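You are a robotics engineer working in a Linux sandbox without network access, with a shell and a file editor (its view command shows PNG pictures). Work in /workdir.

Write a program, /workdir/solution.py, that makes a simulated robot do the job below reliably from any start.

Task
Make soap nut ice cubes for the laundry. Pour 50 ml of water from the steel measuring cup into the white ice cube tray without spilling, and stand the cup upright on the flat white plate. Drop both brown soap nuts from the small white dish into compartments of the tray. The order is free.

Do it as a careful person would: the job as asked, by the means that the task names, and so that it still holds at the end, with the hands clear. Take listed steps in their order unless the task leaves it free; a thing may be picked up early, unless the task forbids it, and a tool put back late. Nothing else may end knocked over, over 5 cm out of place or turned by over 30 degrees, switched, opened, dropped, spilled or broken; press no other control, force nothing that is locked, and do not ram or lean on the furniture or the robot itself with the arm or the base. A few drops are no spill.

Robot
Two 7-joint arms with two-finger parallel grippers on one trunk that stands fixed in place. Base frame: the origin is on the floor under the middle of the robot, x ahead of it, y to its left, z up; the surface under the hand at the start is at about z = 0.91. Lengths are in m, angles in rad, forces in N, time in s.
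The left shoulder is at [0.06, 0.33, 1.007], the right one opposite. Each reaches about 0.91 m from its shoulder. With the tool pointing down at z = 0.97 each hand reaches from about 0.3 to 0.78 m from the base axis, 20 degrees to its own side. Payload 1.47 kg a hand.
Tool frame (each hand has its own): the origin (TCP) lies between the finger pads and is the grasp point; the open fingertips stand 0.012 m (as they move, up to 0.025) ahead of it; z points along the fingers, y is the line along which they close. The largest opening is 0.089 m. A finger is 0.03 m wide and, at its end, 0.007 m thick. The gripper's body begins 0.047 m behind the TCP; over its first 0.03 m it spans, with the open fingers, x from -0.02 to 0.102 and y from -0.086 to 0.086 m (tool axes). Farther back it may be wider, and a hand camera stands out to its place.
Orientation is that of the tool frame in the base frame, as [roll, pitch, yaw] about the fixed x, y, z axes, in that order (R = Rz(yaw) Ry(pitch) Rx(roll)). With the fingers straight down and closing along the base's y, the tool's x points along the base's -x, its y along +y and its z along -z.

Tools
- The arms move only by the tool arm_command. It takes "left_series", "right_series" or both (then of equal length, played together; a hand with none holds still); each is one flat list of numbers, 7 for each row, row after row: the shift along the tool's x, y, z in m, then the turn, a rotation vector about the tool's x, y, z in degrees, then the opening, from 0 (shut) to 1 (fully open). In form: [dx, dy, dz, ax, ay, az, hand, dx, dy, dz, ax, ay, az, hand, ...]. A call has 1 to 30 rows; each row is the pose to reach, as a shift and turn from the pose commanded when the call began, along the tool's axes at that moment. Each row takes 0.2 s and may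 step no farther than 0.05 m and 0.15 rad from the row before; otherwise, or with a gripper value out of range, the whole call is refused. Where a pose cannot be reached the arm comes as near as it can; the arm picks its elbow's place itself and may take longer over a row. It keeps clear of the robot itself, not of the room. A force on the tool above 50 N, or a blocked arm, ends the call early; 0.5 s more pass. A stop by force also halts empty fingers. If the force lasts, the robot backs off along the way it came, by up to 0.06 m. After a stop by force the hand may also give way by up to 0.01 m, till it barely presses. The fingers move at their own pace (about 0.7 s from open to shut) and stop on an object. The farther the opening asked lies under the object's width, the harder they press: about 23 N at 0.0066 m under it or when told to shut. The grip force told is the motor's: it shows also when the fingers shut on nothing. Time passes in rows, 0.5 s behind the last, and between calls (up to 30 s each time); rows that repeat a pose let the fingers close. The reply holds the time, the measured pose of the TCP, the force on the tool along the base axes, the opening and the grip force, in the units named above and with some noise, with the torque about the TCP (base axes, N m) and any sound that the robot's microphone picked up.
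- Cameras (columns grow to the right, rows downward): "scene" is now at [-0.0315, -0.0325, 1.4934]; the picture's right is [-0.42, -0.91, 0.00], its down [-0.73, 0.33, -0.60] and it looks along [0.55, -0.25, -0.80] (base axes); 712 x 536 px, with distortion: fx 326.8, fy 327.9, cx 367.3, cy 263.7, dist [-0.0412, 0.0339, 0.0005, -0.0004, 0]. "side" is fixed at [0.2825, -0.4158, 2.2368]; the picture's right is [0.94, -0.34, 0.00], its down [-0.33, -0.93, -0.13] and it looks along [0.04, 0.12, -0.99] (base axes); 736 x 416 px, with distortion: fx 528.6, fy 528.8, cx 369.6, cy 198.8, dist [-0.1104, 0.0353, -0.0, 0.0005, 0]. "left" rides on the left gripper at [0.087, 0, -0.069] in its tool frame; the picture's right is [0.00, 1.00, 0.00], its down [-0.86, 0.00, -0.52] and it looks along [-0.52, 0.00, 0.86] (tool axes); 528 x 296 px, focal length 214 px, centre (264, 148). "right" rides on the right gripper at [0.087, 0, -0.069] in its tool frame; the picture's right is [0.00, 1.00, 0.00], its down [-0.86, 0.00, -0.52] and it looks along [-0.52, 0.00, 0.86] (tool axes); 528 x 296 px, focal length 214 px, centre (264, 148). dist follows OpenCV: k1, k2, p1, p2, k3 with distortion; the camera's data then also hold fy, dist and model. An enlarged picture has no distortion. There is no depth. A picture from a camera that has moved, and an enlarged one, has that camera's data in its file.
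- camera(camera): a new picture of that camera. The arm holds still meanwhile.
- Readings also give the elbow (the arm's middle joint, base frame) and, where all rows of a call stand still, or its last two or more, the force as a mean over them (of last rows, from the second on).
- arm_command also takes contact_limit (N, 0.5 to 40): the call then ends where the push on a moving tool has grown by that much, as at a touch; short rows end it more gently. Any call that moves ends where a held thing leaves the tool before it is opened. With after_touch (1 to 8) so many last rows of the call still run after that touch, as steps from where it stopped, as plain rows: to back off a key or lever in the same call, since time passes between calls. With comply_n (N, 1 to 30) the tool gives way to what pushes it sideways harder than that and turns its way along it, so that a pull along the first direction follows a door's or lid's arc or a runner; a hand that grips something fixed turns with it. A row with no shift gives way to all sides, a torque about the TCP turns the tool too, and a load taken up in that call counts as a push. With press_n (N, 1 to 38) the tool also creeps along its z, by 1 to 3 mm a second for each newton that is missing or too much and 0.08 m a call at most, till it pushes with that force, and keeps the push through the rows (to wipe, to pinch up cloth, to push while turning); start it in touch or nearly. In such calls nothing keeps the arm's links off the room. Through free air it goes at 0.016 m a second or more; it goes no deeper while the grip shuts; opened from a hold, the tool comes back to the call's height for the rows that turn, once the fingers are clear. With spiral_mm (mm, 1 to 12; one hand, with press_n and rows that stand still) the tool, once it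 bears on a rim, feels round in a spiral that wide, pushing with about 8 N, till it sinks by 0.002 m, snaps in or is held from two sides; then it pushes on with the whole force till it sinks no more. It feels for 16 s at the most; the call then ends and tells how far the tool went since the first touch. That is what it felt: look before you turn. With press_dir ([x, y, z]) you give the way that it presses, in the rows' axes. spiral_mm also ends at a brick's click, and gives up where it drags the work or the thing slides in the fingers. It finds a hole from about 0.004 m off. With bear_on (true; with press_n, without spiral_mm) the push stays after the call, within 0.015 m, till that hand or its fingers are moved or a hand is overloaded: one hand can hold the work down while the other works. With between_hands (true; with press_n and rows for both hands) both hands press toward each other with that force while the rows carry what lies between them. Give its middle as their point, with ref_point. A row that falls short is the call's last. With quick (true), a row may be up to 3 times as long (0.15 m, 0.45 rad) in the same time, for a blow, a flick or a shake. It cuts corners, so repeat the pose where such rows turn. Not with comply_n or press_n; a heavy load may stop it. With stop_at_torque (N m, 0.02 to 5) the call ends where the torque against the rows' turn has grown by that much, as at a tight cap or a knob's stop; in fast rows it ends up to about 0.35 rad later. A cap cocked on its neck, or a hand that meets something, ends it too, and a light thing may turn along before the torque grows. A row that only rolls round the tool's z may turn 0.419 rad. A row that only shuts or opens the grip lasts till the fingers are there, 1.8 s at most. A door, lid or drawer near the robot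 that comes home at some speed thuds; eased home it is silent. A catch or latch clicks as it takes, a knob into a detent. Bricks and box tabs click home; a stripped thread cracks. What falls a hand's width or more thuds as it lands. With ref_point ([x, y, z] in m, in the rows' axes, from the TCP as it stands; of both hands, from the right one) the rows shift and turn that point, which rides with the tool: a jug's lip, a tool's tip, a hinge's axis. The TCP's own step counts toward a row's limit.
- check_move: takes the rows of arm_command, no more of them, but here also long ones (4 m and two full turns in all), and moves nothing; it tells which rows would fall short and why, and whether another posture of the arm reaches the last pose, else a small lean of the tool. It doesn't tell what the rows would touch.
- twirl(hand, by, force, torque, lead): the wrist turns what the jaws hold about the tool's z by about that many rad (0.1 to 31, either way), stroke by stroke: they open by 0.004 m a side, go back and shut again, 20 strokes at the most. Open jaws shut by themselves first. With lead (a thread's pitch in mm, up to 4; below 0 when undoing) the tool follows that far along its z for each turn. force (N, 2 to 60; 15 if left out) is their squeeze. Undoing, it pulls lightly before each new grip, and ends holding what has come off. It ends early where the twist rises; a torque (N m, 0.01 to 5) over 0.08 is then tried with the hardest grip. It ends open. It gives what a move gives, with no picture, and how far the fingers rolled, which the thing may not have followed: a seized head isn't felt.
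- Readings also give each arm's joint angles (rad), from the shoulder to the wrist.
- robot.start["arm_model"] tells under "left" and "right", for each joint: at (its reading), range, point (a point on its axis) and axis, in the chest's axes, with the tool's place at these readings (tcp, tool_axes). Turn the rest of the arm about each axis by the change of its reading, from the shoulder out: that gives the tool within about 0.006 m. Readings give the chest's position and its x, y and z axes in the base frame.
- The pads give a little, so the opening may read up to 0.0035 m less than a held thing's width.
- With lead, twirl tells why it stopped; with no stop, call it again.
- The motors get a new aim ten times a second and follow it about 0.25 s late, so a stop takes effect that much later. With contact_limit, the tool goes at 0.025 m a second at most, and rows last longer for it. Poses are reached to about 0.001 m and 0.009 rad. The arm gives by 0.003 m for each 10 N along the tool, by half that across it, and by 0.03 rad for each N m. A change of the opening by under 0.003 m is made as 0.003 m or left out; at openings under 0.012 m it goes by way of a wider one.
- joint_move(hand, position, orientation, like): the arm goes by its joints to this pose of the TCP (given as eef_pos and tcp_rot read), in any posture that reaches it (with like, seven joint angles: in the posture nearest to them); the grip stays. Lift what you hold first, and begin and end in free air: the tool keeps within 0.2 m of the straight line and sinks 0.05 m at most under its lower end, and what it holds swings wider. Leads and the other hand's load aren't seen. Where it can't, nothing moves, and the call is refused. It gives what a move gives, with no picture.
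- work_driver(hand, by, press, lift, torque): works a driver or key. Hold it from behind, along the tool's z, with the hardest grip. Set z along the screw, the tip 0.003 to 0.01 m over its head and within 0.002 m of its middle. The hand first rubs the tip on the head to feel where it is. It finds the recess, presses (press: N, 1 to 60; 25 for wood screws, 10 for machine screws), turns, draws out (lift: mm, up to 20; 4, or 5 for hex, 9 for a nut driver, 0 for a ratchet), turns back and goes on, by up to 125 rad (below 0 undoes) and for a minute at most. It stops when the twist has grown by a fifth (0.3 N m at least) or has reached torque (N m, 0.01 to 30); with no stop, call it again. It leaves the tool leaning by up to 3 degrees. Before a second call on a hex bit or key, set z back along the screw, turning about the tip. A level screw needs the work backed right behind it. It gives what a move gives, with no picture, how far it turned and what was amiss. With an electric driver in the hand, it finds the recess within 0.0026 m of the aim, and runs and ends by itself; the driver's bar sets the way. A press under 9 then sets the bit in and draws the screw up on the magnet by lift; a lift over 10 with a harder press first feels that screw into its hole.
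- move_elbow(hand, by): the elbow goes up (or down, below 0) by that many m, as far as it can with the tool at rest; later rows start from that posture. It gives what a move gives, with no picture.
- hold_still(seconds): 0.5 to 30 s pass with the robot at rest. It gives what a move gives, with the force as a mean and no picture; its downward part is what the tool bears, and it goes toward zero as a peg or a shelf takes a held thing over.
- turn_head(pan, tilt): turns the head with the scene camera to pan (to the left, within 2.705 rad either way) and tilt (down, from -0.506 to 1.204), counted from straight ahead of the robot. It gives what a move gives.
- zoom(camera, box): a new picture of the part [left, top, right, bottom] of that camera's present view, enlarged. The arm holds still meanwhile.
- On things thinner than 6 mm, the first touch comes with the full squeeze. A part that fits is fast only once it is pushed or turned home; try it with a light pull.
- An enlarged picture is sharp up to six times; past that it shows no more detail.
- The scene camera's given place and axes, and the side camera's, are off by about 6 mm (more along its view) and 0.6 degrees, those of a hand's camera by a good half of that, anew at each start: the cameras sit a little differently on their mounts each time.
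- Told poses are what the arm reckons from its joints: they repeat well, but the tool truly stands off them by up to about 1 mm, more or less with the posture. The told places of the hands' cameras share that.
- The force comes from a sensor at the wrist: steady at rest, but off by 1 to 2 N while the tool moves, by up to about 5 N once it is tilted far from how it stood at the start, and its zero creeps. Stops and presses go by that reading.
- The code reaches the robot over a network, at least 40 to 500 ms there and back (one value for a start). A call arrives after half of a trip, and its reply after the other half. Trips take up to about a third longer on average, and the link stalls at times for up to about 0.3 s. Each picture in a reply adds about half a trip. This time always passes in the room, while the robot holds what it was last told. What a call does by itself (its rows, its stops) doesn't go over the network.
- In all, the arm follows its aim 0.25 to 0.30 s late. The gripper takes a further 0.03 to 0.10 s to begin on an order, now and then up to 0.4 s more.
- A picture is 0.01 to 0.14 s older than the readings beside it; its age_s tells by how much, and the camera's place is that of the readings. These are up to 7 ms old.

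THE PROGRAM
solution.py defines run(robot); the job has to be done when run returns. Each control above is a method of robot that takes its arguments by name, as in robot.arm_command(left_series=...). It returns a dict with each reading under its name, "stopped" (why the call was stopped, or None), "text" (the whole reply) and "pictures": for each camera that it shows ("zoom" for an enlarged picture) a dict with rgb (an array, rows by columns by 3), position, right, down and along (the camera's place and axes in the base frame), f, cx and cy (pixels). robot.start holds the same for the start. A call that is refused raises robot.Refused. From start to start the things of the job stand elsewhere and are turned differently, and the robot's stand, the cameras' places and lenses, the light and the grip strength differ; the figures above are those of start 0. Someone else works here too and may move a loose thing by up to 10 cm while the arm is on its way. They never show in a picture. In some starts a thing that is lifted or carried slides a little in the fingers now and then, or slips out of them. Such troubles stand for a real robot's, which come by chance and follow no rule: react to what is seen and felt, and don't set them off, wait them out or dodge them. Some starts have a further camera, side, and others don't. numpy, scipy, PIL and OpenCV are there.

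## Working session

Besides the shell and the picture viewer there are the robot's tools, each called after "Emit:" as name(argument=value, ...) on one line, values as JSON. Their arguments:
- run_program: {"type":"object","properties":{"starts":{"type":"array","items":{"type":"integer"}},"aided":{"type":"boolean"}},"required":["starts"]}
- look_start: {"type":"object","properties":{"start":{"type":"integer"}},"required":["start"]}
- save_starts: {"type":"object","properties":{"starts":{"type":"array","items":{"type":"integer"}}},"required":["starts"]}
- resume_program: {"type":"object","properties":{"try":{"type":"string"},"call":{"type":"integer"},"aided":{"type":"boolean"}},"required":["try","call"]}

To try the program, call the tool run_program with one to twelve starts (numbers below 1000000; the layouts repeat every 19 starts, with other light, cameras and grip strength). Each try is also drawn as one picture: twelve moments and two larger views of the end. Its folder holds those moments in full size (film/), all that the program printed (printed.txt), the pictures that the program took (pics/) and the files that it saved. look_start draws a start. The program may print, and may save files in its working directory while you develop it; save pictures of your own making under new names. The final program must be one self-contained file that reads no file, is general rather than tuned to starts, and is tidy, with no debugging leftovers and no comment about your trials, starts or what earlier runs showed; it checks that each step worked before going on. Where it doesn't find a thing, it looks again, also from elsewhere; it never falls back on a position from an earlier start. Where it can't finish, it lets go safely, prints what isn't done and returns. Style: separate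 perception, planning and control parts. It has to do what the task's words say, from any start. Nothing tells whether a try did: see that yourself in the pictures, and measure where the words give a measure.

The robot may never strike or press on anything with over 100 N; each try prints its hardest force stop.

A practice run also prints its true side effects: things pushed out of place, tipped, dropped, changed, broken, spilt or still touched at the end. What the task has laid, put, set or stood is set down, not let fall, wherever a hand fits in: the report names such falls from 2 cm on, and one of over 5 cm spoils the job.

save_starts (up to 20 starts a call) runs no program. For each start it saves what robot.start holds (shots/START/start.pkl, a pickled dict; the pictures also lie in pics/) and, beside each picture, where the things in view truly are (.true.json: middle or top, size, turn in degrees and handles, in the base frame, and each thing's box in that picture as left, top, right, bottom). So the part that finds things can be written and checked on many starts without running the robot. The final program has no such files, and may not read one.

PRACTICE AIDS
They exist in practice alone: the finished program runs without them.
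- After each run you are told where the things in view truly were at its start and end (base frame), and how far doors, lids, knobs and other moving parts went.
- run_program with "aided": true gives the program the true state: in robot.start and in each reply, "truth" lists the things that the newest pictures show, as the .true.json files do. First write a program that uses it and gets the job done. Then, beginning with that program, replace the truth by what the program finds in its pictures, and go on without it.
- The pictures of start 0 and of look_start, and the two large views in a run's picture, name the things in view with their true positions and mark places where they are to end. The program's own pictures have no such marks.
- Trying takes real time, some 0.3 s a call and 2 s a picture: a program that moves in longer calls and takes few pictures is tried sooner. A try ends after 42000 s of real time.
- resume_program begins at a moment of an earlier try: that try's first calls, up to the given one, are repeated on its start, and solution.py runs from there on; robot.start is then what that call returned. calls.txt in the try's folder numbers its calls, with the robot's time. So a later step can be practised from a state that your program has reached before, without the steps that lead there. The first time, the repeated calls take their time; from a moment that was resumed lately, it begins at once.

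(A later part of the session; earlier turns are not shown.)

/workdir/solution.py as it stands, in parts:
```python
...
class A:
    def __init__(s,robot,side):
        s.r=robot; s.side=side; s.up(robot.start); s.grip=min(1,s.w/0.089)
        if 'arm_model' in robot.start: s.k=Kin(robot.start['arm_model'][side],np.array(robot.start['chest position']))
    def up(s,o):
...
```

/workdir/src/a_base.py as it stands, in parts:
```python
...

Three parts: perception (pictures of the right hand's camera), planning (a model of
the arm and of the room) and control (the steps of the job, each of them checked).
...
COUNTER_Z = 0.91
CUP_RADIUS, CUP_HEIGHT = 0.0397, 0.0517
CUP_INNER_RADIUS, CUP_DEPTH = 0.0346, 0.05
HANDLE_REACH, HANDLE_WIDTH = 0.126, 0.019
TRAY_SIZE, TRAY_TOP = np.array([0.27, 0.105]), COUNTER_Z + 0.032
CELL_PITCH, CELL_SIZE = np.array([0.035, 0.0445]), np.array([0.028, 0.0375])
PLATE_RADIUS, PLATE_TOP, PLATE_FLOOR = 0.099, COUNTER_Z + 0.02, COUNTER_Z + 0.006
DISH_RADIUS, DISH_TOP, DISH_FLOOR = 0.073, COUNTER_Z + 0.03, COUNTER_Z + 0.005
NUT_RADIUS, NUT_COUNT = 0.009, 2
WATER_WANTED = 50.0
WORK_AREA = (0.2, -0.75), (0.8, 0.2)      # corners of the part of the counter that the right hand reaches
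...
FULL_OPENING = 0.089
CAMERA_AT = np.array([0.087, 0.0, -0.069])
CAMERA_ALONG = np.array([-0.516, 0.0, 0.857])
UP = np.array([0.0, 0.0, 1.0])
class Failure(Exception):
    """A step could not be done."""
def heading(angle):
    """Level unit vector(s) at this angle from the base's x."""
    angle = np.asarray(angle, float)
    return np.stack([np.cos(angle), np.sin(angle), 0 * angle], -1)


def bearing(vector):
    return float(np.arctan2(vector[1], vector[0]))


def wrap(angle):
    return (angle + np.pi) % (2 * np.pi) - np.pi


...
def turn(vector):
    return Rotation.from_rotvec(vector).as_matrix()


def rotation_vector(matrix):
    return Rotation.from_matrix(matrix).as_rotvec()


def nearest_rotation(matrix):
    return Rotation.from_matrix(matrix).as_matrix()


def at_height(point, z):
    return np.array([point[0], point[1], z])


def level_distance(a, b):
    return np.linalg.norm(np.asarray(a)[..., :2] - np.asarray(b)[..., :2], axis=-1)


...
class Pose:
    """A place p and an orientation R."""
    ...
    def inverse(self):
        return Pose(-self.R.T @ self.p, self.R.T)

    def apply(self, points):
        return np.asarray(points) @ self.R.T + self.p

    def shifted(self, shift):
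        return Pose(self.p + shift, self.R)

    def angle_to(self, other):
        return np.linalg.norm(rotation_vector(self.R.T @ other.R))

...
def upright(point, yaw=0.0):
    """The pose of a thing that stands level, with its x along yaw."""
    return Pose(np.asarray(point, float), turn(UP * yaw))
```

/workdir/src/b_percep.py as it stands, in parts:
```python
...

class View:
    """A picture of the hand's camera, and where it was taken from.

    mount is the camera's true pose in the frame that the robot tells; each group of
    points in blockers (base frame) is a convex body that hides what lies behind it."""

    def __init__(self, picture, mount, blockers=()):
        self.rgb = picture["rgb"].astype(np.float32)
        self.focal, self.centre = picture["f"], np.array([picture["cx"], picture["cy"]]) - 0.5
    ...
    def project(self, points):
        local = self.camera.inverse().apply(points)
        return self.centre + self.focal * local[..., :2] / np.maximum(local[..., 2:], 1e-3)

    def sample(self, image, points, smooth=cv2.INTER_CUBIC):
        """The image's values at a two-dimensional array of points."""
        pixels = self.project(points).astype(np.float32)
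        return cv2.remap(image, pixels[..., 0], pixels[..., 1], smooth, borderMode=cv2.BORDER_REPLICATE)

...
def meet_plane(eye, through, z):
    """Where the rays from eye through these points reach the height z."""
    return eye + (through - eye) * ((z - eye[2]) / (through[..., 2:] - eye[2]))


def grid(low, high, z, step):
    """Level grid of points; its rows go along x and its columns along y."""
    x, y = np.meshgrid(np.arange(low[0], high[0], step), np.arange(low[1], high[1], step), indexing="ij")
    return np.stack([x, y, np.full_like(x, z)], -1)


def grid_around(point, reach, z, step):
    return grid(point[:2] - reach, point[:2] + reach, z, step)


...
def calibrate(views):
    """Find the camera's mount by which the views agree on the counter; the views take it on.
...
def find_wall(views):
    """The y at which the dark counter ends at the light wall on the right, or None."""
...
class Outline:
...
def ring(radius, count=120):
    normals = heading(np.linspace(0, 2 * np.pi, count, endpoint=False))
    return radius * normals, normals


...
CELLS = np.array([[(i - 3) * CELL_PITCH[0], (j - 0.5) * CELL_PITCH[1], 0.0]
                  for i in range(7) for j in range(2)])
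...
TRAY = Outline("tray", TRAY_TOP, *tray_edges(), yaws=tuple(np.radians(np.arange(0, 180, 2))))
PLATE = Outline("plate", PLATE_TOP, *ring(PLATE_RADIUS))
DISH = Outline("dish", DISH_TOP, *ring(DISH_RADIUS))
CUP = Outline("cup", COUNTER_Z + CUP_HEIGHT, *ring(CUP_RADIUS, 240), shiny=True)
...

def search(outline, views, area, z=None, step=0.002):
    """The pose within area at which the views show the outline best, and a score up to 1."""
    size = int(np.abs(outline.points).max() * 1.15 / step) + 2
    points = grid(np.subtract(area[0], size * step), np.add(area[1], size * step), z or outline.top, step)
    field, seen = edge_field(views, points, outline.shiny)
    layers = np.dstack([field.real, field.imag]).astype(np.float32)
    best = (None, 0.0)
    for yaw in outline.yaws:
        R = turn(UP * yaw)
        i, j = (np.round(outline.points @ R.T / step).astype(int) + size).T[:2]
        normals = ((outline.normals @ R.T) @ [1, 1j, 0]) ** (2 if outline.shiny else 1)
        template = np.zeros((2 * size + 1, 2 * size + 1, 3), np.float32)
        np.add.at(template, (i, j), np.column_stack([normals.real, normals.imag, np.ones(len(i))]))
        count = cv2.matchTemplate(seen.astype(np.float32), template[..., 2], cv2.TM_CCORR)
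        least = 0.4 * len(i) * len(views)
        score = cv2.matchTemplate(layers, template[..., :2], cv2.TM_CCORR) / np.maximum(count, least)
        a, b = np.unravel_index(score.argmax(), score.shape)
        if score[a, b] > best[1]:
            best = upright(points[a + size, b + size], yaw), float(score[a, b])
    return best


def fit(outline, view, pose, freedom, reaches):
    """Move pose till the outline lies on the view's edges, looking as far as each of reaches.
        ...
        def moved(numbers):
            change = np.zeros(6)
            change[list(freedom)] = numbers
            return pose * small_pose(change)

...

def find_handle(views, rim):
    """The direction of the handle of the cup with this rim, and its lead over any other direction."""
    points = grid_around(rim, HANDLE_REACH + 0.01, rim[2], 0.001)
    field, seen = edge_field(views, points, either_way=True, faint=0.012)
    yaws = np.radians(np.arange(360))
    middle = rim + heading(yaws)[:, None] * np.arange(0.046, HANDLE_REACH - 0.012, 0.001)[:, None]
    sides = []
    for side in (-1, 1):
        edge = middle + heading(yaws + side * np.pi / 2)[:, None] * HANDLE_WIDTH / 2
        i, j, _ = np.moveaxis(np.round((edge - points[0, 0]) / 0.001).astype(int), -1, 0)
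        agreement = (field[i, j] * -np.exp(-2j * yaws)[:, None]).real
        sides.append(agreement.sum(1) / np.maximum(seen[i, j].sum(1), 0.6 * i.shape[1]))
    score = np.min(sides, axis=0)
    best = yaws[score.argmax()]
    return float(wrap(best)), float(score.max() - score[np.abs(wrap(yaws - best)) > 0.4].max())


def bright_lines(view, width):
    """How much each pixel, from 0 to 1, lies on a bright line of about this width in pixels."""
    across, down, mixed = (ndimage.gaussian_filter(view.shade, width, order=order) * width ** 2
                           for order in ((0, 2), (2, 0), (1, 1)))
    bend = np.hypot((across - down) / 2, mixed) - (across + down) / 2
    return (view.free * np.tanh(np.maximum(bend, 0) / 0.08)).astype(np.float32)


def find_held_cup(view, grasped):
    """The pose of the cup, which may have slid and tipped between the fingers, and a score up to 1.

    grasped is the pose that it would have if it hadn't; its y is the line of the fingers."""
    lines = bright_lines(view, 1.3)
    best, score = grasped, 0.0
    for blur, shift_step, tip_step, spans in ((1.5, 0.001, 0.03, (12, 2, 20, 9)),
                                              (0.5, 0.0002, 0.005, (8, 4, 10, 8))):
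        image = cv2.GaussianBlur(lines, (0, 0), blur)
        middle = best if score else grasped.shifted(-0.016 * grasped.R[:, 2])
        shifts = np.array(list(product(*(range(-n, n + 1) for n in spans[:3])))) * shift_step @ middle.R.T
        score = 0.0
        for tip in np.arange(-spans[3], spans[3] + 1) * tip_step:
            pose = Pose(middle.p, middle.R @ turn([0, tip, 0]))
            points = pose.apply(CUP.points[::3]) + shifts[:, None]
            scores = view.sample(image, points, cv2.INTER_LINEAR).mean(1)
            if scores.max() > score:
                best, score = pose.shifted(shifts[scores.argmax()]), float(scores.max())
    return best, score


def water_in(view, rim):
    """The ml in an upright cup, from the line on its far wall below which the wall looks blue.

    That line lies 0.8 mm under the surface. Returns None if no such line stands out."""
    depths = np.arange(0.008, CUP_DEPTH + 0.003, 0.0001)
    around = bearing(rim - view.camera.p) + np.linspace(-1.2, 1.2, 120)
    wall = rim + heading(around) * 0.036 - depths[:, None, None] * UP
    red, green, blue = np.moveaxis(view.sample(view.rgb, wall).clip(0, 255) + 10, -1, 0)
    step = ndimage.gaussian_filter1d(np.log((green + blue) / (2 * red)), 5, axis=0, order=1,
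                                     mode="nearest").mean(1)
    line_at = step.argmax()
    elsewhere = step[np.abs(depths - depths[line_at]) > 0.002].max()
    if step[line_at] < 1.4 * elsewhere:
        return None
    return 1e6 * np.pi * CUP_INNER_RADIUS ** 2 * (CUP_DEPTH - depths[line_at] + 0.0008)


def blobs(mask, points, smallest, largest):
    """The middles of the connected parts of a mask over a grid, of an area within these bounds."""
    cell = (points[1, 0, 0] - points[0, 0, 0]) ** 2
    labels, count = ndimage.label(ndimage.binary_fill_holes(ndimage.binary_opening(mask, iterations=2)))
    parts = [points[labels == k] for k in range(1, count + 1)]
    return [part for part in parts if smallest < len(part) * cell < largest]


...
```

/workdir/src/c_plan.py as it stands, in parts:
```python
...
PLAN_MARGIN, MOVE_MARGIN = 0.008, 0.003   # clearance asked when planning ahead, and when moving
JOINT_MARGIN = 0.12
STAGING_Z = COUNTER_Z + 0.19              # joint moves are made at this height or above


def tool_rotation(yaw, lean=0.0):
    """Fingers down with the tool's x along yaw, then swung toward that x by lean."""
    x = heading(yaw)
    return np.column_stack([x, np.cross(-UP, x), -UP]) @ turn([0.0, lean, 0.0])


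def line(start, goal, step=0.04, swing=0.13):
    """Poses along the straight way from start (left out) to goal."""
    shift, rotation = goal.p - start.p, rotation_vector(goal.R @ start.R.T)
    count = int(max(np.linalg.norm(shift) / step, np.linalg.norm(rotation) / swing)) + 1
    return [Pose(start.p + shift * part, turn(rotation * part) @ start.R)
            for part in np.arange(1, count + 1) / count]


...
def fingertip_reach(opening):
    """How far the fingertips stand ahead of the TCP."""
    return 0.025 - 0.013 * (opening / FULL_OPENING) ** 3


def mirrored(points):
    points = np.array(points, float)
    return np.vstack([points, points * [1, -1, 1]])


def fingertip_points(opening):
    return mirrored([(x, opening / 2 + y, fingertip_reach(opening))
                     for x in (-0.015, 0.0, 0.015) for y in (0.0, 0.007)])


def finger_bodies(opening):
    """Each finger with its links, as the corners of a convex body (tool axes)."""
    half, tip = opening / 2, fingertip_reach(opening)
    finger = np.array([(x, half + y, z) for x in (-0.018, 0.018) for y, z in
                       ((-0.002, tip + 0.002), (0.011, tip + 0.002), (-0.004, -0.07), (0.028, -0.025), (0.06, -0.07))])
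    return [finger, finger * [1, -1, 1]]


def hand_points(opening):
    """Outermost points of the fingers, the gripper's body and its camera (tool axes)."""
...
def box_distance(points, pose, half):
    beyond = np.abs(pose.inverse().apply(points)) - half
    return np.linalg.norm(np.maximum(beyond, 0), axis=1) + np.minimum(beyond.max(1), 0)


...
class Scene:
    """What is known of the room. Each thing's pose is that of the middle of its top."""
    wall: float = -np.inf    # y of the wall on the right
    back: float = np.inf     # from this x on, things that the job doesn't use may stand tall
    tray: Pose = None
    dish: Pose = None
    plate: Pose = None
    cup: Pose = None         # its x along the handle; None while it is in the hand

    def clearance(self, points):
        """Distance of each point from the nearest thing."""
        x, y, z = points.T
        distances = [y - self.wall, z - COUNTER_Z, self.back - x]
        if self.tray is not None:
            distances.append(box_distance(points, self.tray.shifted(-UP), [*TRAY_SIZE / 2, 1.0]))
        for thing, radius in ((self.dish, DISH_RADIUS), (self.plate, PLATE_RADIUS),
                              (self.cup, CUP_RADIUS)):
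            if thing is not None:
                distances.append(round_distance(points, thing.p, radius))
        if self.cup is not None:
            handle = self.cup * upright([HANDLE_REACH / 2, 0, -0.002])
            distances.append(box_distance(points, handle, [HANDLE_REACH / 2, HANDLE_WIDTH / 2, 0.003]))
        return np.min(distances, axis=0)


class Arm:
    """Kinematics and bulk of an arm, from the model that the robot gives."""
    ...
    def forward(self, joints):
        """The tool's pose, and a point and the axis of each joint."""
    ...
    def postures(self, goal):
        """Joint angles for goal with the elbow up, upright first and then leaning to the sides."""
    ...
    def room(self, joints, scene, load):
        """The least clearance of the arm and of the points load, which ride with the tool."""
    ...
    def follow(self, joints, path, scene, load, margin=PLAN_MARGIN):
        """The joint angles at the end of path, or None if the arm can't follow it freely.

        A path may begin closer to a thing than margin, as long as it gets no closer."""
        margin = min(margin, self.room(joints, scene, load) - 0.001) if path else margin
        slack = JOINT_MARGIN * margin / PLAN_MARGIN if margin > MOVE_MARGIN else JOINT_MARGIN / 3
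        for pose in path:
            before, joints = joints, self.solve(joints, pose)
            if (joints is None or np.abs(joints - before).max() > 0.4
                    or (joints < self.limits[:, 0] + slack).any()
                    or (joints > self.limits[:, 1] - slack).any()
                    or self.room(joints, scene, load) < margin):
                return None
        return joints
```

```bash
cd /workdir; python3 - <<'E'
s=open('src/b_percep.py').read()
a=s.index("def find_held_cup"); b=s.index("def water_in")
s=s[:a]+'''def find_held_cup(view, expected):
    """Where the rim of the upright cup in the fingers is, or None; it may have slid from expected."""
    lines = cv2.GaussianBlur(bright_lines(view, 1.3), (0, 0), 0.8)
    shifts = grid((-0.012, -0.003), (0.012, 0.003), 0.0, 0.0004).reshape(-1, 3)
    best, score = None, 0.42
    for height in np.arange(0.008, -0.042, -0.0005):
        points = expected.apply(CUP.points[::3] + (shifts + height * UP)[:, None])
        scores = view.sample(lines, points, cv2.INTER_LINEAR).sum(1) / np.maximum(view.sees(points).sum(1), 50)
        if scores.max() > score:
            best, score = expected * upright(shifts[scores.argmax()] + height * UP), scores.max()
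    return best


'''+s[b:]
s=s.replace('''def search(outline, views, area, z=None, step=0.002):
    """The pose within area at which the views show the outline best, and a score up to 1."""
    size = int(np.abs(outline.points).max() * 1.15 / step) + 2
    points = grid(np.subtract(area[0], size * step), np.add(area[1], size * step), z or outline.top, step)
''','''def search(outline, views, area, rise=0.0, step=0.002):
    """The pose within area at which the views show the outline best, and a score up to 1.

    rise is the height over the counter of what the thing stands on."""
    size = int(np.linalg.norm(outline.points, axis=1).max() / step) + 2
    points = grid(np.subtract(area[0], size * step), np.add(area[1], size * step), outline.top + rise, step)
''').replace("least = 0.4 * len(i) * len(views)","least = 0.4 * len(i) * min(len(views), 3)")
s=s.replace('''def find_handle(''','''def around(point, reach):
    return point[:2] - reach, point[:2] + reach


def find_white(outline, views, last=None):
    """The pose of the tray, the dish or the plate, or None. last is where it was seen before."""
    pose, score = search(outline, views, WORK_AREA if last is None else around(last.p, 0.12))
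    if last is not None:
        unmoved, unmoved_score = search(replace(outline, yaws=(last.yaw,)), views, around(last.p, 0.006))
        if unmoved_score > score - 0.05:
            pose, score = unmoved, unmoved_score
    if score < 0.6:
        return None
    if len(views) == 1:
        pose = fit(outline, views[0], pose, (0, 1, 5) if outline is TRAY else (0, 1), (0.004, 0.002))[0]
    return pose


def find_cup(views, area):
    """Roughly where the rim of an upright cup is, on the counter or on something flat, or None."""
    found = [search(CUP, views, area, rise) for rise in np.arange(0.0, 0.037, 0.006)]
    pose, score = max(found, key=lambda pair: pair[1] - 2 * (pair[0].p[2] - CUP.top if pair[0] else 0))
    return pose.p if score > 0.35 else None


def measure_rim(view, rough):
    """The middle of the rim of an upright cup in an enlarged picture, or None."""
    pose, seen, agreeing = fit(CUP, view, upright(rough), (0, 1, 2), (0.006, 0.003, 0.002, 0.001, 0.001))
    return pose.p if seen > 0.6 and agreeing > 0.7 else None


def find_handle(''')
s=s.replace("    return grid(point[:2] - reach, point[:2] + reach, z, step)","    return grid(*around(point, reach), z, step)")
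a=s.index("def around("); b=s.index("def find_white")
blk=s[a:b]; s=s[:a]+s[b:]; s=s.replace("def grid_around(",blk+"def grid_around(")
s=s[:s.index("def blobs(")]+'''def nuts_on_white(view, points, inside):
    """The middles of the nuts in a grid of points, of which inside marks those over a white thing."""
    usable = inside & view.sees(points)
    if not usable.any():
        return []
    red, _, blue = np.moveaxis(view.sample(view.rgb, points), -1, 0)
    red, blue = red / np.percentile(red[usable], 70), blue / np.percentile(blue[usable], 70)
    brown = usable & (blue < 0.62 * red)
    mask = ndimage.binary_fill_holes(brown | (usable & (blue < 0.22)))
    labels, count = ndimage.label(ndimage.binary_opening(mask, iterations=2))
    nuts = []
    for part in (labels == k for k in range(1, count + 1)):
        spot = points[part]
        middle, area = spot.mean(0), len(spot) * NUT_GRID ** 2
        if brown[part].mean() < 0.25 or not 0.8e-4 < area < 9e-4:
            continue
        if area < 4.8e-4:
            nuts.append(middle)
        else:   # two nuts that touch
            side = (spot - middle) @ np.linalg.svd(spot - middle, full_matrices=False)[2][0] > 0
            nuts += [spot[side].mean(0), spot[~side].mean(0)]
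    return nuts


def nuts_in_round(view, thing, radius, floor):
    """The nuts in the dish or on the plate."""
    points = grid_around(thing.p, radius, floor + NUT_RADIUS, NUT_GRID)
    return nuts_on_white(view, points, level_distance(meet_plane(view.camera.p, points, thing.p[2]), thing.p)
                         < radius - 0.005)


def nuts_at_tray(view, tray):
    """The middles of the cells that hold a nut, one for each nut, and the nuts that lie on top."""
    points = grid_around(tray.p, TRAY_SIZE[0] / 2, COUNTER_Z + 0.003 + NUT_RADIUS, NUT_GRID)
    on_top = tray.inverse().apply(meet_plane(view.camera.p, points, TRAY_TOP))
    cells, filled, loose = tray.apply(CELLS), [], []
    for nut in nuts_on_white(view, points, (np.abs(on_top[..., :2]) < TRAY_SIZE / 2 - 0.003).all(-1)):
        cell = cells[level_distance(cells, nut).argmin()]
        if (np.abs((nut - cell) @ tray.R)[:2] < CELL_SIZE / 2 - 0.001).all():
            filled.append(cell)
        else:
            loose.append(meet_plane(view.camera.p, nut, TRAY_TOP + NUT_RADIUS))
    return filled, loose


def new_spot(earlier, later, bare):
    """Where a thing of a nut's size has turned up on the counter between like pictures, or None.

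    bare tells of points whether the counter is free there."""
    points = grid(*WORK_AREA, COUNTER_Z + NUT_RADIUS, 0.002)
    change, seen = 0.0, 0.0
    for first, second in zip(earlier, later):
        sees = ndimage.minimum_filter(first.sees(points) & second.sees(points), 5)
        before, after = (np.log(view.sample(view.rgb, points).clip(0, 255) + 12) for view in (first, second))
        difference = cv2.GaussianBlur(after - before, (0, 0), 0.8)
        difference -= np.median(difference[sees], axis=0)
        change, seen = change + sees * np.minimum(np.abs(difference).mean(-1), 0.3), seen + sees
    change = change / np.maximum(seen, 2)
    score = (cv2.GaussianBlur(change, (0, 0), 3.0) - 1.5 * cv2.GaussianBlur(change, (0, 0), 9.0)) * bare(points)
    return points[np.unravel_index(score.argmax(), score.shape)] if score.max() > 0.03 else None
'''
s=s.replace("class View:",'NUT_GRID = 0.001\n\n\nclass View:')
open('src/b_percep.py','w').write(s)

s=open('src/c_plan.py').read()
s=s.replace('''STAGING_Z = COUNTER_Z + 0.19              # joint moves are made at this height or above
''','''STAGING_Z = COUNTER_Z + 0.19              # joint moves are made at this height or above
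CUP_LEAN, CUP_GRASP_DEPTH = np.radians(30), 0.014
NUT_OPENING, HANDLE_OPENING = 0.038, 0.036
LOW_LIFT = 0.012                          # the cup travels this high while the counter is free
CARRY_Z = TRAY_TOP + 0.012                # what is carried over the tray has its bottom here
POUR_CLEARANCE, LIP_SETBACK = 0.005, 0.012
''')
s=s.replace('''    wall: float = -np.inf    # y of the wall on the right
    back: float = np.inf     # from this x on, things that the job doesn't use may stand tall
''','''    wall: float              # y of the wall on the right
    back: float              # from this x on, things that the job doesn't use may stand tall
''')
s=s.replace('''        if self.cup is not None:
            handle =''','''        if self.plate is not None:   # flat things stand in a row with the plate
            distances.append(np.maximum(self.plate.p[0] - 0.085 - x, z - PLATE_TOP))
        if self.cup is not None:
            handle =''')
s=s.replace('''        margin = min(margin, self.room(joints, scene, load) - 0.001) if path else margin
        slack = JOINT_MARGIN * margin / PLAN_MARGIN if margin > MOVE_MARGIN else JOINT_MARGIN / 3
''','''        if joints is None:
            return None
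        slack = JOINT_MARGIN * margin / PLAN_MARGIN
        margin = min(margin, self.room(joints, scene, load) - 0.001)
''')
s+='''
    def swings_freely(self, start, goal, scene, load):
        """Whether a joint move between these postures keeps well clear of everything."""
        inside = (goal > self.limits[:, 0] + JOINT_MARGIN) & (goal < self.limits[:, 1] - JOINT_MARGIN)
        return inside.all() and all(self.room(joints, scene, load) > 0.015
                                    for joints in np.linspace(start, goal, 16)[1:])


@dataclass(frozen=True)
class Route:
    """A way for the empty hand: rows, then perhaps a joint move to posture and more rows."""
    rows: list
    end: np.ndarray
    staging: Pose = None
    posture: np.ndarray = None
    last_rows: list = ()


def routes(arm, scene, joints, goal, opening):
    """Ways for the empty hand to goal, the plainest first."""
    def staged(pose):
        x, y, z = pose.p
        return Pose(np.array([min(x, scene.back - 0.2), max(y, scene.wall + 0.25), max(z, STAGING_Z)]), pose.R)

    def raised(pose, z):
        return Pose(at_height(pose.p, z), pose.R)

    load, here = hand_points(opening), arm.forward(joints)[0]
    top = max(here.p[2], goal.p[2])
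    for via in ([], [raised(here, top + 0.04), raised(goal, top + 0.04)]):
        rows = lines(here, *via, goal)
        end = arm.follow(joints, rows, scene, load)
        if end is not None and abs(end[2]) < 0.7:
            yield Route(rows, end)
            break
    rows, last_rows = line(here, staged(here)), line(staged(goal), goal)
    start = arm.follow(joints, rows, scene, load, MOVE_MARGIN)
    for posture in arm.postures(staged(goal)) if start is not None else ():
        end = arm.follow(posture, last_rows, scene, load)
        if end is not None and arm.swings_freely(start, posture, scene, load):
            yield Route(rows, end, staged(goal), posture, last_rows)


def viewpoint(target, distance, yaw, lean):
    """The tool's pose that puts target into the middle of the picture."""
    R = tool_rotation(yaw, lean)
    return Pose(target - R @ (CAMERA_AT + distance * CAMERA_ALONG), R)


def viewpoints_above(target, distance):
    return [viewpoint(target, distance, yaw, np.radians(31)) for yaw in (0.0, 0.6, -0.6, 1.3, -1.3)]


def viewpoints_into_cup(rim, yaw_now, used):
    """Slanted views of the cup's far wall, from other sides than those already used."""
    yaws = [yaw for yaw in np.radians(np.arange(-180, 180, 20))
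            if all(abs(wrap(yaw - other)) > 0.6 for other in used)]
    return [viewpoint(rim, 0.18, yaw, np.radians(lean))
            for yaw in sorted(yaws, key=lambda yaw: abs(wrap(yaw - yaw_now))) for lean in (-6, -15)]


def nut_grasps(scene, nut, others):
    """Upright grasps of a nut at the level of its underside, those with most room first."""
    bowls = [(scene.dish, DISH_RADIUS, 0.056), (scene.plate, PLATE_RADIUS, 0.075)]
    grasps = []
    for yaw in np.radians(np.arange(-90, 91, 15)):
        z = nut[2] - NUT_RADIUS + fingertip_reach(0.0) + 0.001
        grasp = Pose(at_height(nut, z), tool_rotation(yaw))
        tips = grasp.apply(fingertip_points(NUT_OPENING))
        rooms = [level_distance(tips, other).min() - NUT_RADIUS for other in others] + [0.01]
        for bowl, radius, floor_radius in bowls:
            distance = level_distance(tips, bowl.p)
            inside = level_distance(nut, bowl.p) < radius
            rooms.append(floor_radius - distance.max() if inside else distance.min() - radius)
        if nut[2] < TRAY_TOP:
            rooms.append(box_distance(tips, scene.tray, [*TRAY_SIZE / 2, 1.0]).min())
        grasps.append((min(rooms) - 0.001 * abs(yaw), grasp))
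    return [grasp for _, grasp in sorted(grasps, key=lambda pair: -pair[0])]


def cell_for_nut(tray, filled, near):
    """An empty cell that is neither at the tray's end nor in its middle, where the water goes."""
    cells = tray.apply(CELLS[np.isclose(np.abs(CELLS[:, 0]), 2 * CELL_PITCH[0])])
    empty = [cell for cell in cells if all(level_distance(cell, other) > 0.02 for other in filled)]
    return min(empty, key=lambda cell: level_distance(cell, near))


def over_cell(tray, cell, bottom, yaw_now):
    """The tool's pose with the fingertips at height bottom over a cell, closing along its short side."""
    yaw = min((tray.yaw + np.pi / 2, tray.yaw - np.pi / 2), key=lambda yaw: abs(wrap(yaw)) + 0.1 * abs(wrap(yaw - yaw_now)))
    return Pose(at_height(cell, bottom + fingertip_reach(0.0)), tool_rotation(yaw))


def cup_points(handle, bottom=CUP_HEIGHT):
    """Outermost points of a cup whose handle points this way, in a frame at the middle of its rim."""
    tip = upright(np.zeros(3), handle).apply(mirrored([(HANDLE_REACH, HANDLE_WIDTH / 2, 0.0)]))
    return np.vstack([ring(CUP_RADIUS, 24)[0], ring(CUP_RADIUS - 0.002, 24)[0] - bottom * UP, tip])


@dataclass(frozen=True)
class Hold:
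    """How the cup sits in the hand. The cup's frame has its x toward the lip that pours."""
    cup: Pose        # in the tool's frame
    handle: float    # direction of the handle in the cup's frame

    def tool(self, cups):
        return [cup * self.cup.inverse() for cup in cups]

    @property
    def load(self):
        return np.vstack([hand_points(2 * CUP_RADIUS), self.cup.apply(cup_points(self.handle))])


def glide(start, point, spin=0.0):
    """Upright poses from start to point, turning by spin, with a gentle start and stop."""
    count = int(max(np.linalg.norm(point - start.p) / 0.018, abs(spin) / 0.08)) + 3
    times = np.arange(1, count + 1) / count
    return [upright(start.p + (point - start.p) * part, start.yaw + spin * part)
            for part in times ** 2 * (3 - 2 * times)]


def water_kept(tilt):
    """The ml that stay in the cup at this tilt."""
    x = np.linspace(-CUP_INNER_RADIUS, CUP_INNER_RADIUS, 401)
    depth = np.maximum(CUP_DEPTH - (CUP_INNER_RADIUS - x) * np.tan(tilt), 0)
    return 1e6 * (2 * np.sqrt(np.maximum(CUP_INNER_RADIUS ** 2 - x ** 2, 0)) * depth).sum() * (x[1] - x[0])


def tilt_keeping(water):
    tilts = np.radians(np.arange(88.0, 0.0, -0.5))
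    return float(np.interp(water, [water_kept(tilt) for tilt in tilts], tilts))


@dataclass(frozen=True)
class Pour:
    """The tilt at which the water reaches the lip, and that at which enough of it has run out."""
    onset: float
    end: float

    def strokes(self, cup, hold):
        """The cup's poses: slowly to short of the onset; briskly over, a wait, and back; upright.

        A brisk stream splashes less than a trickle, and the lip stays as low as it can."""
        def tipped(tilt):
            R = cup.R @ turn([0.0, tilt, 0.0])
            pose = Pose(cup.apply([CUP_RADIUS, 0, 0]) - R[:, 0] * CUP_RADIUS, R)
            lowest = hold.tool([pose])[0].apply(hold.load)[:, 2].min()
            return pose.shifted((TRAY_TOP + POUR_CLEARANCE - lowest) * UP)

        def ramp(start, stop, pace):
            return list(np.linspace(start, stop, int(abs(stop - start) / pace) + 2)[1:])

        ready = max(self.onset - 0.24, 0.05)
        tilts = (ramp(0.0, ready, 0.065) + [ready] * 2,
                 ramp(ready, self.end, 0.135) + [self.end] * 14 + ramp(self.end, ready, 0.135),
                 ramp(ready, 0.0, 0.1))
        return [[tipped(tilt) for tilt in stroke] for stroke in tilts[:2]] + [[tipped(t) for t in tilts[2]] + [cup]]


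def pouring_place(tray, yaw):
    """The upright cup with its lip a little short of the tray's middle."""
    return upright(at_height(tray.p - heading(yaw) * (CUP_RADIUS + LIP_SETBACK), CARRY_Z + CUP_HEIGHT), yaw)


def carries_to_tray(scene, cup):
    """Ways for the lifted cup to the tray: low as far as the counter is free, then up and over."""
    options = []
    for side in np.radians(np.arange(0, 360, 45)):
        yaw = scene.tray.yaw + side
        for spin in wrap(yaw - cup.yaw) + np.array([-2, 0, 2]) * np.pi:
            if abs(spin) < 4.0:
                options.append((abs(spin) + 0.8 * abs(np.cos(side)), yaw, spin))
    for _, yaw, spin in sorted(options):
        goal, gate = pouring_place(scene.tray, yaw), cup.p
        for point in np.linspace(cup.p, at_height(goal.p, cup.p[2]), 40):
            if scene.clearance(point + ring(CUP_RADIUS + 0.012, 24)[0] - CUP_HEIGHT * UP).min() < PLAN_MARGIN:
                break
            gate = point
        low = glide(cup, gate, spin)
        up = glide(low[-1], at_height(gate, goal.p[2]))
        yield low, up + glide(up[-1], goal.p)


def plan_to_plate(arm, scene, joints, cup, hold, margin=PLAN_MARGIN):
    """The cup's poses to above the plate's middle, from where it can be set down, or None."""
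    up = glide(cup, at_height(cup.p, CARRY_Z + CUP_HEIGHT))
    above = at_height(scene.plate.p, CARRY_Z + CUP_HEIGHT)
    for spin in sorted(np.arange(-7, 8) * 0.4, key=abs):
        cups = up + glide(up[-1], above, spin)
        down = glide(cups[-1], at_height(above, PLATE_TOP + 0.01 + CUP_HEIGHT))
        if arm.follow(joints, hold.tool(cups + down), scene, hold.load, margin) is not None:
            return cups
    return None


def plan_to_tray(arm, scene, joints, cup, hold, pour, margin=PLAN_MARGIN):
    """The two legs of a way to the tray at whose end the arm can pour and go on to the plate."""
    for low, high in carries_to_tray(scene, cup):
        there = arm.follow(joints, hold.tool(low + high), scene, hold.load, margin)
        if there is None:
            continue
        poured = arm.follow(there, hold.tool(sum(pour.strokes(high[-1], hold), [])),
                            replace(scene, tray=None, dish=None), hold.load, margin)
        if poured is not None and plan_to_plate(arm, scene, poured, high[-1], hold, margin):
            return low, high
    return None


def cup_grasp(rim, yaw):
    """The tool's pose across the cup's rim, leaning back from the lip at yaw."""
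    return Pose(rim - CUP_GRASP_DEPTH * UP, tool_rotation(yaw, CUP_LEAN))


def cup_hovers(arm, scene, joints, pour):
    """Routes to above the cup from which it can be taken, poured (if pour) and stood on the plate.

    The handle lies under the gripper, between the fingers. Gives each route with the lip's yaw."""
    lifted_scene = replace(scene, cup=None)
    for offset in np.radians([0, 18, -18, 36, -36]):
        cup = upright(scene.cup.p, scene.cup.yaw + np.pi + offset)
        grasp = cup_grasp(cup.p, cup.yaw)
        hold, hover = Hold(grasp.inverse() * cup, np.pi - offset), grasp.shifted(0.07 * UP)
        if replace(lifted_scene, plate=None).clearance(grasp.apply(hand_points(FULL_OPENING))).min() < PLAN_MARGIN / 2:
            continue
        lifted = cup.shifted(LOW_LIFT * UP)
        for route in routes(arm, scene, joints, hover, FULL_OPENING):
            held = arm.follow(route.end, lines(hover, grasp, grasp.shifted(LOW_LIFT * UP)),
                              Scene(scene.wall, scene.back), hand_points(FULL_OPENING))
            if held is not None and (plan_to_tray(arm, lifted_scene, held, lifted, hold, pour) if pour
                                     else plan_to_plate(arm, lifted_scene, held, lifted, hold)):
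                yield route, cup.yaw


def handle_grasp(cup, along, flip):
    """The tool's pose, straight down, across the handle."""
    point = cup.apply([along, 0.0, fingertip_reach(HANDLE_WIDTH) - 0.011])
    return Pose(point, tool_rotation(cup.yaw + flip))


def cup_slides(arm, scene, joints):
    """Ways to slide the cup by its handle, off the wall and with the handle toward free room.

    Gives the route to above the handle, the grasp's along and flip, the shift and the spin."""
    cup, others = scene.cup, replace(scene, cup=None, plate=None)
    wanted = max(scene.wall + 0.11 - cup.p[1], 0.0)

    def cost(move):
        shift, spin = move
        return 3 * max(abs(wrap(cup.yaw + spin - 0.75 * np.pi)) - np.pi / 4, 0) + abs(spin) / 2 - 30 * shift

    moves = [move for move in product({wanted, wanted / 2}, np.radians(np.arange(-135, 136, 15)))
             if move[0] > 0.015 or abs(move[1]) > 0.5]
    approaches = []
    for along, flip in product((0.09, 0.07, 0.105), (0.0, np.pi)):
        grasp = handle_grasp(cup, along, flip)
        hover = grasp.shifted(0.05 * UP)
        for route in routes(arm, scene, joints, hover, HANDLE_OPENING):
            held = arm.follow(route.end, line(hover, grasp), others, hand_points(HANDLE_OPENING))
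            approaches.append((route, along, flip, grasp.inverse() * cup, held))
    for shift, spin in sorted(moves, key=cost):
        cups = glide(cup, cup.p + [0, shift, 0], spin)
        for route, along, flip, sits, held in approaches:
            load = np.vstack([hand_points(HANDLE_OPENING), sits.apply(cup_points(0.0, CUP_HEIGHT - 0.015))])
            if arm.follow(held, Hold(sits, 0.0).tool(cups), others, load) is not None:
                yield route, along, flip, shift, spin
'''
open('src/c_plan.py','w').write(s)
E
cat > src/d_ctrl.py <<'E'


# ------------------------------------------------------------------------------------------
# Control
# ------------------------------------------------------------------------------------------

SPLASH = 2.0              # ml that stay on the cup's lip and the tray's top
WATER_SLACK = 5.0         # a smaller lack isn't made up for
SURVEY = [((0.46, -0.25, 1.24), 0, 28), ((0.40, -0.33, 1.15), -75, 45),   # TCP, yaw, lean (degrees)
          ((0.42, -0.22, 1.09), -20, 5), ((0.38, -0.28, 1.13), 70, 15)]
SURVEY_SHIFTS = [(0.0, 0.0, 0.0), (-0.05, 0.07, 0.02), (0.03, -0.03, 0.05)]


class Slipped(Failure):
    """The held thing has left the fingers."""


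class Hand:
    """One arm's commands and its latest readings."""

    def __init__(self, robot, side):
        self.robot, self.side = robot, side
        self.read(robot.start)
        self.opening = min(self.width, FULL_OPENING)

    def read(self, reply):
        self.pose = Pose(np.array(reply[f"{self.side}_eef_pos"]),
                         Rotation.from_euler("xyz", reply[f"{self.side}_tcp_rot"]).as_matrix())
        self.joints = np.array(reply[f"{self.side}_joint angles"])
        self.width = reply[f"{self.side}_width"]
        return reply["stopped"] if "stopped" in reply else None

    def send(self, poses, **options):
        """Run rows through these poses; returns why they were stopped, or None."""
        for first in range(0, len(poses), 30):
            rows, back = [], self.pose.inverse()
            for pose in poses[first:first + 30]:
                step = back * pose
                rows += [*step.p, *np.degrees(rotation_vector(step.R)), self.opening / FULL_OPENING]
            stopped = self.read(self.robot.arm_command(
                **{f"{self.side}_series": [float(number) for number in rows]}, **options))
            if stopped and "left the tool" in stopped:
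                raise Slipped(stopped)
            if stopped:
                return stopped
        return None

    def move(self, poses):
        """Go through these poses and come to rest at the last."""
        stopped = self.send([*poses, poses[-1]] if len(poses) % 30 else poses)
        if stopped:
            raise Failure(stopped)
        if np.linalg.norm(self.pose.p - poses[-1].p) > 0.006 or self.pose.angle_to(poses[-1]) > 0.05:
            raise Failure("the arm fell short of its aim")

    def go(self, pose, step=0.04):
        self.move(line(self.pose, pose, step))

    def rise(self, height):
        self.go(self.pose.shifted(height * UP), step=0.015)

    def feel(self, pose):
        """Go slowly toward pose; returns how far short of it a touch stopped the hand."""
        self.send(line(self.pose, pose, step=0.005), contact_limit=3.0)
        return float(np.linalg.norm(self.pose.p - pose.p))

    def grip(self, opening):
        self.opening = opening
        self.send([self.pose] * 2)

    def wait(self, seconds):
        self.read(self.robot.hold_still(seconds=seconds))

    def travel(self, route):
        self.move(route.rows)
        if route.staging is not None:
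            stopped = self.read(self.robot.joint_move(
                hand=self.side, position=route.staging.p.tolist(), like=route.posture.tolist(),
                orientation=Rotation.from_matrix(route.staging.R).as_euler("xyz").tolist()))
            if stopped:
                raise Failure(stopped)
            self.move(route.last_rows)


class Job:
    """The steps of the job. The right hand does them all; the left one makes room."""

    def __init__(self, robot):
        self.robot = robot
        start = robot.start
        self.chest = Pose(np.array(start["chest position"]), nearest_rotation(np.transpose(start["chest axes"])))
        self.hand, self.arm = Hand(robot, "right"), Arm(start["arm_model"]["right"], self.chest)
        # Until they have been seen, the wall and the things at the back are taken to be close.
        self.scene = Scene(wall=self.arm.shoulder[1] - 0.22, back=0.66)
        self.mount = upright(np.zeros(3))
        self.first_views, self.lens = [], None
        self.hold = None            # set while the cup is in the hand
        self.rim_bias = np.zeros(3)
        self.filled = []            # cells with a nut
        self.poured = 0.0

    # Looking and getting about

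    def view(self, picture, cup_hides=True):
        blockers = [self.hand.pose.apply(body) for body in finger_bodies(self.hand.width)]
        if self.hold and cup_hides:
            blockers.append(self.held_cup.apply(cup_points(0.0)[:-2] * [1.1, 1.1, 1.0]))
        return View(picture, self.mount, blockers)

    def look(self):
        self.lens = self.robot.camera(camera="right")["pictures"]["right"]
        self.lens_in_tool = self.hand.pose.inverse() * View(self.lens, self.mount).told
        return self.view(self.lens)

    def zoom(self, points):
        """An enlarged picture of the part of the view that holds these points."""
        lens = View(self.lens, self.mount)
        lens.camera = self.hand.pose * self.lens_in_tool * self.mount
        pixels, size = lens.project(points), lens.free.shape[::-1]
        box = np.clip([pixels.min(0), pixels.max(0)], 0, size).astype(int)
        return self.view(self.robot.zoom(camera="right", box=box.ravel().tolist())["pictures"]["zoom"], False)

    def zoom_on_cup(self, rim):
        return self.zoom(rim + ring(CUP_RADIUS + 0.007, 24)[0])

    def take_first(self, options):
        """Travel the route of the first option (route, ...) that the robot accepts; returns the option."""
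        for option in options:
            try:
                self.hand.travel(option[0])
                return option
            except self.robot.Refused:
                if len(option[0].rows) > 1:   # the hand has moved, so the other routes are stale
                    raise Failure("a joint move was refused") from None
        return None

    def reach(self, goals):
        """Bring the empty hand to the first of goals that it can get to."""
        opening = max(self.hand.opening, self.hand.width)
        options = ((route, goal) for goal in goals
                   for route in routes(self.arm, self.scene, self.hand.joints, goal, opening))
        taken = self.take_first(options)
        if taken is None:
            raise Failure("the hand can't get to where it is needed")
        return taken[1]

    def park_left_arm(self):
        left = Hand(self.robot, "left")
        shoulder = Arm(self.robot.start["arm_model"]["left"], self.chest).shoulder
        swing = 0.35 - bearing(left.pose.p - shoulder)
        left.go(Pose(at_height(shoulder + 0.3 * heading(0.35), COUNTER_Z + 0.31), turn(UP * swing) @ left.pose.R))

    def survey_views(self, shift=(0.0, 0.0, 0.0)):
        self.hand.opening, views = FULL_OPENING, []
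        for place, yaw, lean in SURVEY:
            self.reach([Pose(np.add(place, shift), tool_rotation(np.radians(yaw), np.radians(lean)))])
            views.append(self.look())
        return views

    def survey(self):
        """Learn the camera's mount and where the wall and the things are."""
        self.park_left_arm()
        views = []
        for shift in SURVEY_SHIFTS:
            latest = self.survey_views(shift)
            views += latest
            self.first_views = self.first_views or latest
            self.mount, agreeing = calibrate(views)
            found = [find_wall(latest), *(find_white(outline, latest) for outline in (TRAY, DISH, PLATE)),
                     find_cup(latest, WORK_AREA)]
            if agreeing >= 40 and all(thing is not None for thing in found):
                wall, tray, dish, plate, rim = found
                self.scene = Scene(wall, plate.p[0] + PLATE_RADIUS + 0.015, tray, dish, plate,
                                   upright(rim, find_handle(latest, rim)[0]))
                return
        raise Failure("the things of the job weren't all found")

    def update(self, outline, view):
        """Take over the place that a view shows for the tray, dish or plate; tells whether it does."""
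        pose = find_white(outline, [view], getattr(self.scene, outline.name))
        if pose is not None:
            setattr(self.scene, outline.name, pose)
        return pose is not None

    def look_down_on(self, outline):
        """A view from straight above the tray, dish or plate, wherever it may have been moved."""
        self.hand.opening = FULL_OPENING
        for shift in SURVEY_SHIFTS:
            for _ in range(2):
                last = getattr(self.scene, outline.name)
                self.reach(viewpoints_above(last.p + [-0.03, 0, 0], 0.25))
                view = self.look()
                if not self.update(outline, view):
                    break
                if level_distance(last.p, getattr(self.scene, outline.name).p) < 0.015:
                    return view
            setattr(self.scene, outline.name, find_white(outline, self.survey_views(shift)) or last)
        raise Failure(f"the {outline.name} can't be found")

    # The nuts

    def count_nuts(self):
        """Note which cells hold a nut; returns the nuts that lie on top of the tray."""
        self.filled, loose = nuts_at_tray(self.look_down_on(TRAY), self.scene.tray)
        return loose

    def nuts_in_dish(self, view):
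        return nuts_in_round(view, self.scene.dish, DISH_RADIUS, DISH_FLOOR)

    def stray_nuts(self):
        """Look for a nut that is neither in the dish nor in the tray."""
        on_plate = nuts_in_round(self.look_down_on(PLATE), self.scene.plate, PLATE_RADIUS, PLATE_FLOOR)
        if on_plate and level_distance(self.scene.cup.p, self.scene.plate.p) > PLATE_RADIUS:
            return on_plate

        def bare(points):
            above = points.reshape(-1, 3) + [0, 0, 0.012]
            return self.scene.clearance(above).reshape(points.shape[:2]) > -0.002

        spot = new_spot(self.first_views, self.survey_views(), bare)
        return [] if spot is None else [spot]

    def pick_nut(self, nuts):
        """Take the nut nearest to the tray; tells whether it is in the fingers."""
        hand = self.hand
        nut, *others = sorted(nuts, key=lambda nut: level_distance(nut, self.scene.tray.p))
        hand.opening = NUT_OPENING
        grasp = self.reach([grasp.shifted(0.06 * UP) for grasp in nut_grasps(self.scene, nut, others)]).shifted(-0.06 * UP)
        if level_distance(nut, self.scene.dish.p) < DISH_RADIUS:
            view = self.look()
            seen = self.nuts_in_dish(view) if self.update(DISH, view) else []
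            near = [other for other in seen if level_distance(other, nut) < 0.006]
            if not near:
                return False
            grasp = grasp.shifted(at_height(near[0] - nut, 0.0))
        hand.go(grasp.shifted(0.03 * UP))
        short = hand.feel(grasp)
        if short > 0.001:
            hand.rise(0.0015)
        if short < 0.008:
            hand.grip(0.0)
        held = short < 0.008 and NUT_RADIUS < hand.width < 3 * NUT_RADIUS
        if not held:
            hand.grip(NUT_OPENING)
            hand.rise(0.05)
        return held

    def drop_nut(self):
        """Carry the nut in the fingers to an empty cell and let it go just above it."""
        hand, scene = self.hand, self.scene
        hand.rise(max(CARRY_Z + fingertip_reach(0.0) - hand.pose.p[2], 0.005))
        for _ in range(5):
            cell = cell_for_nut(scene.tray, self.filled, hand.pose.p)
            goal = over_cell(scene.tray, cell, CARRY_Z, hand.pose.yaw)
            self.carry_nut(goal)
            if not self.update(TRAY, self.look()):
                self.carry_nut(goal.shifted(0.1 * UP))
                self.update(TRAY, self.look())
            elif level_distance(cell_for_nut(scene.tray, self.filled, cell), cell) < 0.01:
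                break
        else:
            raise Failure("the tray can't be found")
        if hand.width < NUT_RADIUS:
            raise Slipped("the nut has left the fingers")
        goal = over_cell(scene.tray, cell_for_nut(scene.tray, self.filled, cell), TRAY_TOP + 0.003, hand.pose.yaw)
        hand.go(Pose(at_height(goal.p, hand.pose.p[2]), goal.R))
        hand.feel(goal)
        hand.grip(hand.width + 0.014)
        hand.rise(0.04)

    def carry_nut(self, goal):
        here = self.hand.pose
        for lift in (0.0, 0.05):   # over the cup if that is in the way
            via = [here.shifted(lift * UP), goal.shifted(lift * UP)] if lift else []
            rows = lines(here, *via, goal, step=0.025)
            if self.arm.follow(self.hand.joints, rows, self.scene, hand_points(2 * NUT_RADIUS), MOVE_MARGIN) is not None:
                return self.hand.move(rows)
        raise Failure("there is no free way to the tray")

    def move_nuts(self):
        for _ in range(4 * NUT_COUNT):
            loose = self.count_nuts()
            if len(self.filled) >= NUT_COUNT:
                return
            nuts = loose or self.nuts_in_dish(self.look_down_on(DISH)) or self.stray_nuts()
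            try:
                if nuts and self.pick_nut(nuts):
                    self.drop_nut()
            except Slipped:
                self.hand.rise(0.04)
        self.count_nuts()
        if len(self.filled) < NUT_COUNT:
            raise Failure(f"only {len(self.filled)} of {NUT_COUNT} soap nuts are in the tray")

    # The cup

    @property
    def held_cup(self):
        """The pose of the cup in the hand, while the hand holds it upright."""
        cup = self.hand.pose * self.hold.cup
        return upright(cup.p, cup.yaw)

    def inspect_cup(self):
        """Find the standing cup and its handle, from two sides or more; returns the ml in it."""
        self.hand.opening = FULL_OPENING
        views, used, levels, shifts = [], [], [], iter(SURVEY_SHIFTS)
        for _ in range(12):
            last = self.scene.cup
            used.append(self.reach(viewpoints_into_cup(last.p, self.hand.pose.yaw, used[-2:])).yaw)
            view = self.look()
            rough = find_cup([view], around(last.p, 0.12))
            close = None if rough is None else self.zoom_on_cup(rough)
            rim = None if rough is None else measure_rim(close, rough)
            if rim is None:
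                if not views and len(used) % 2 == 0:
                    rim = find_cup(self.survey_views(next(shifts, SURVEY_SHIFTS[0])), WORK_AREA)
                    self.scene.cup = last if rim is None else upright(rim, last.yaw)
                continue
            if level_distance(rim, last.p) > 0.006:
                views, levels = [], []
            views.append(view)
            yaw, lead = find_handle(views, rim)
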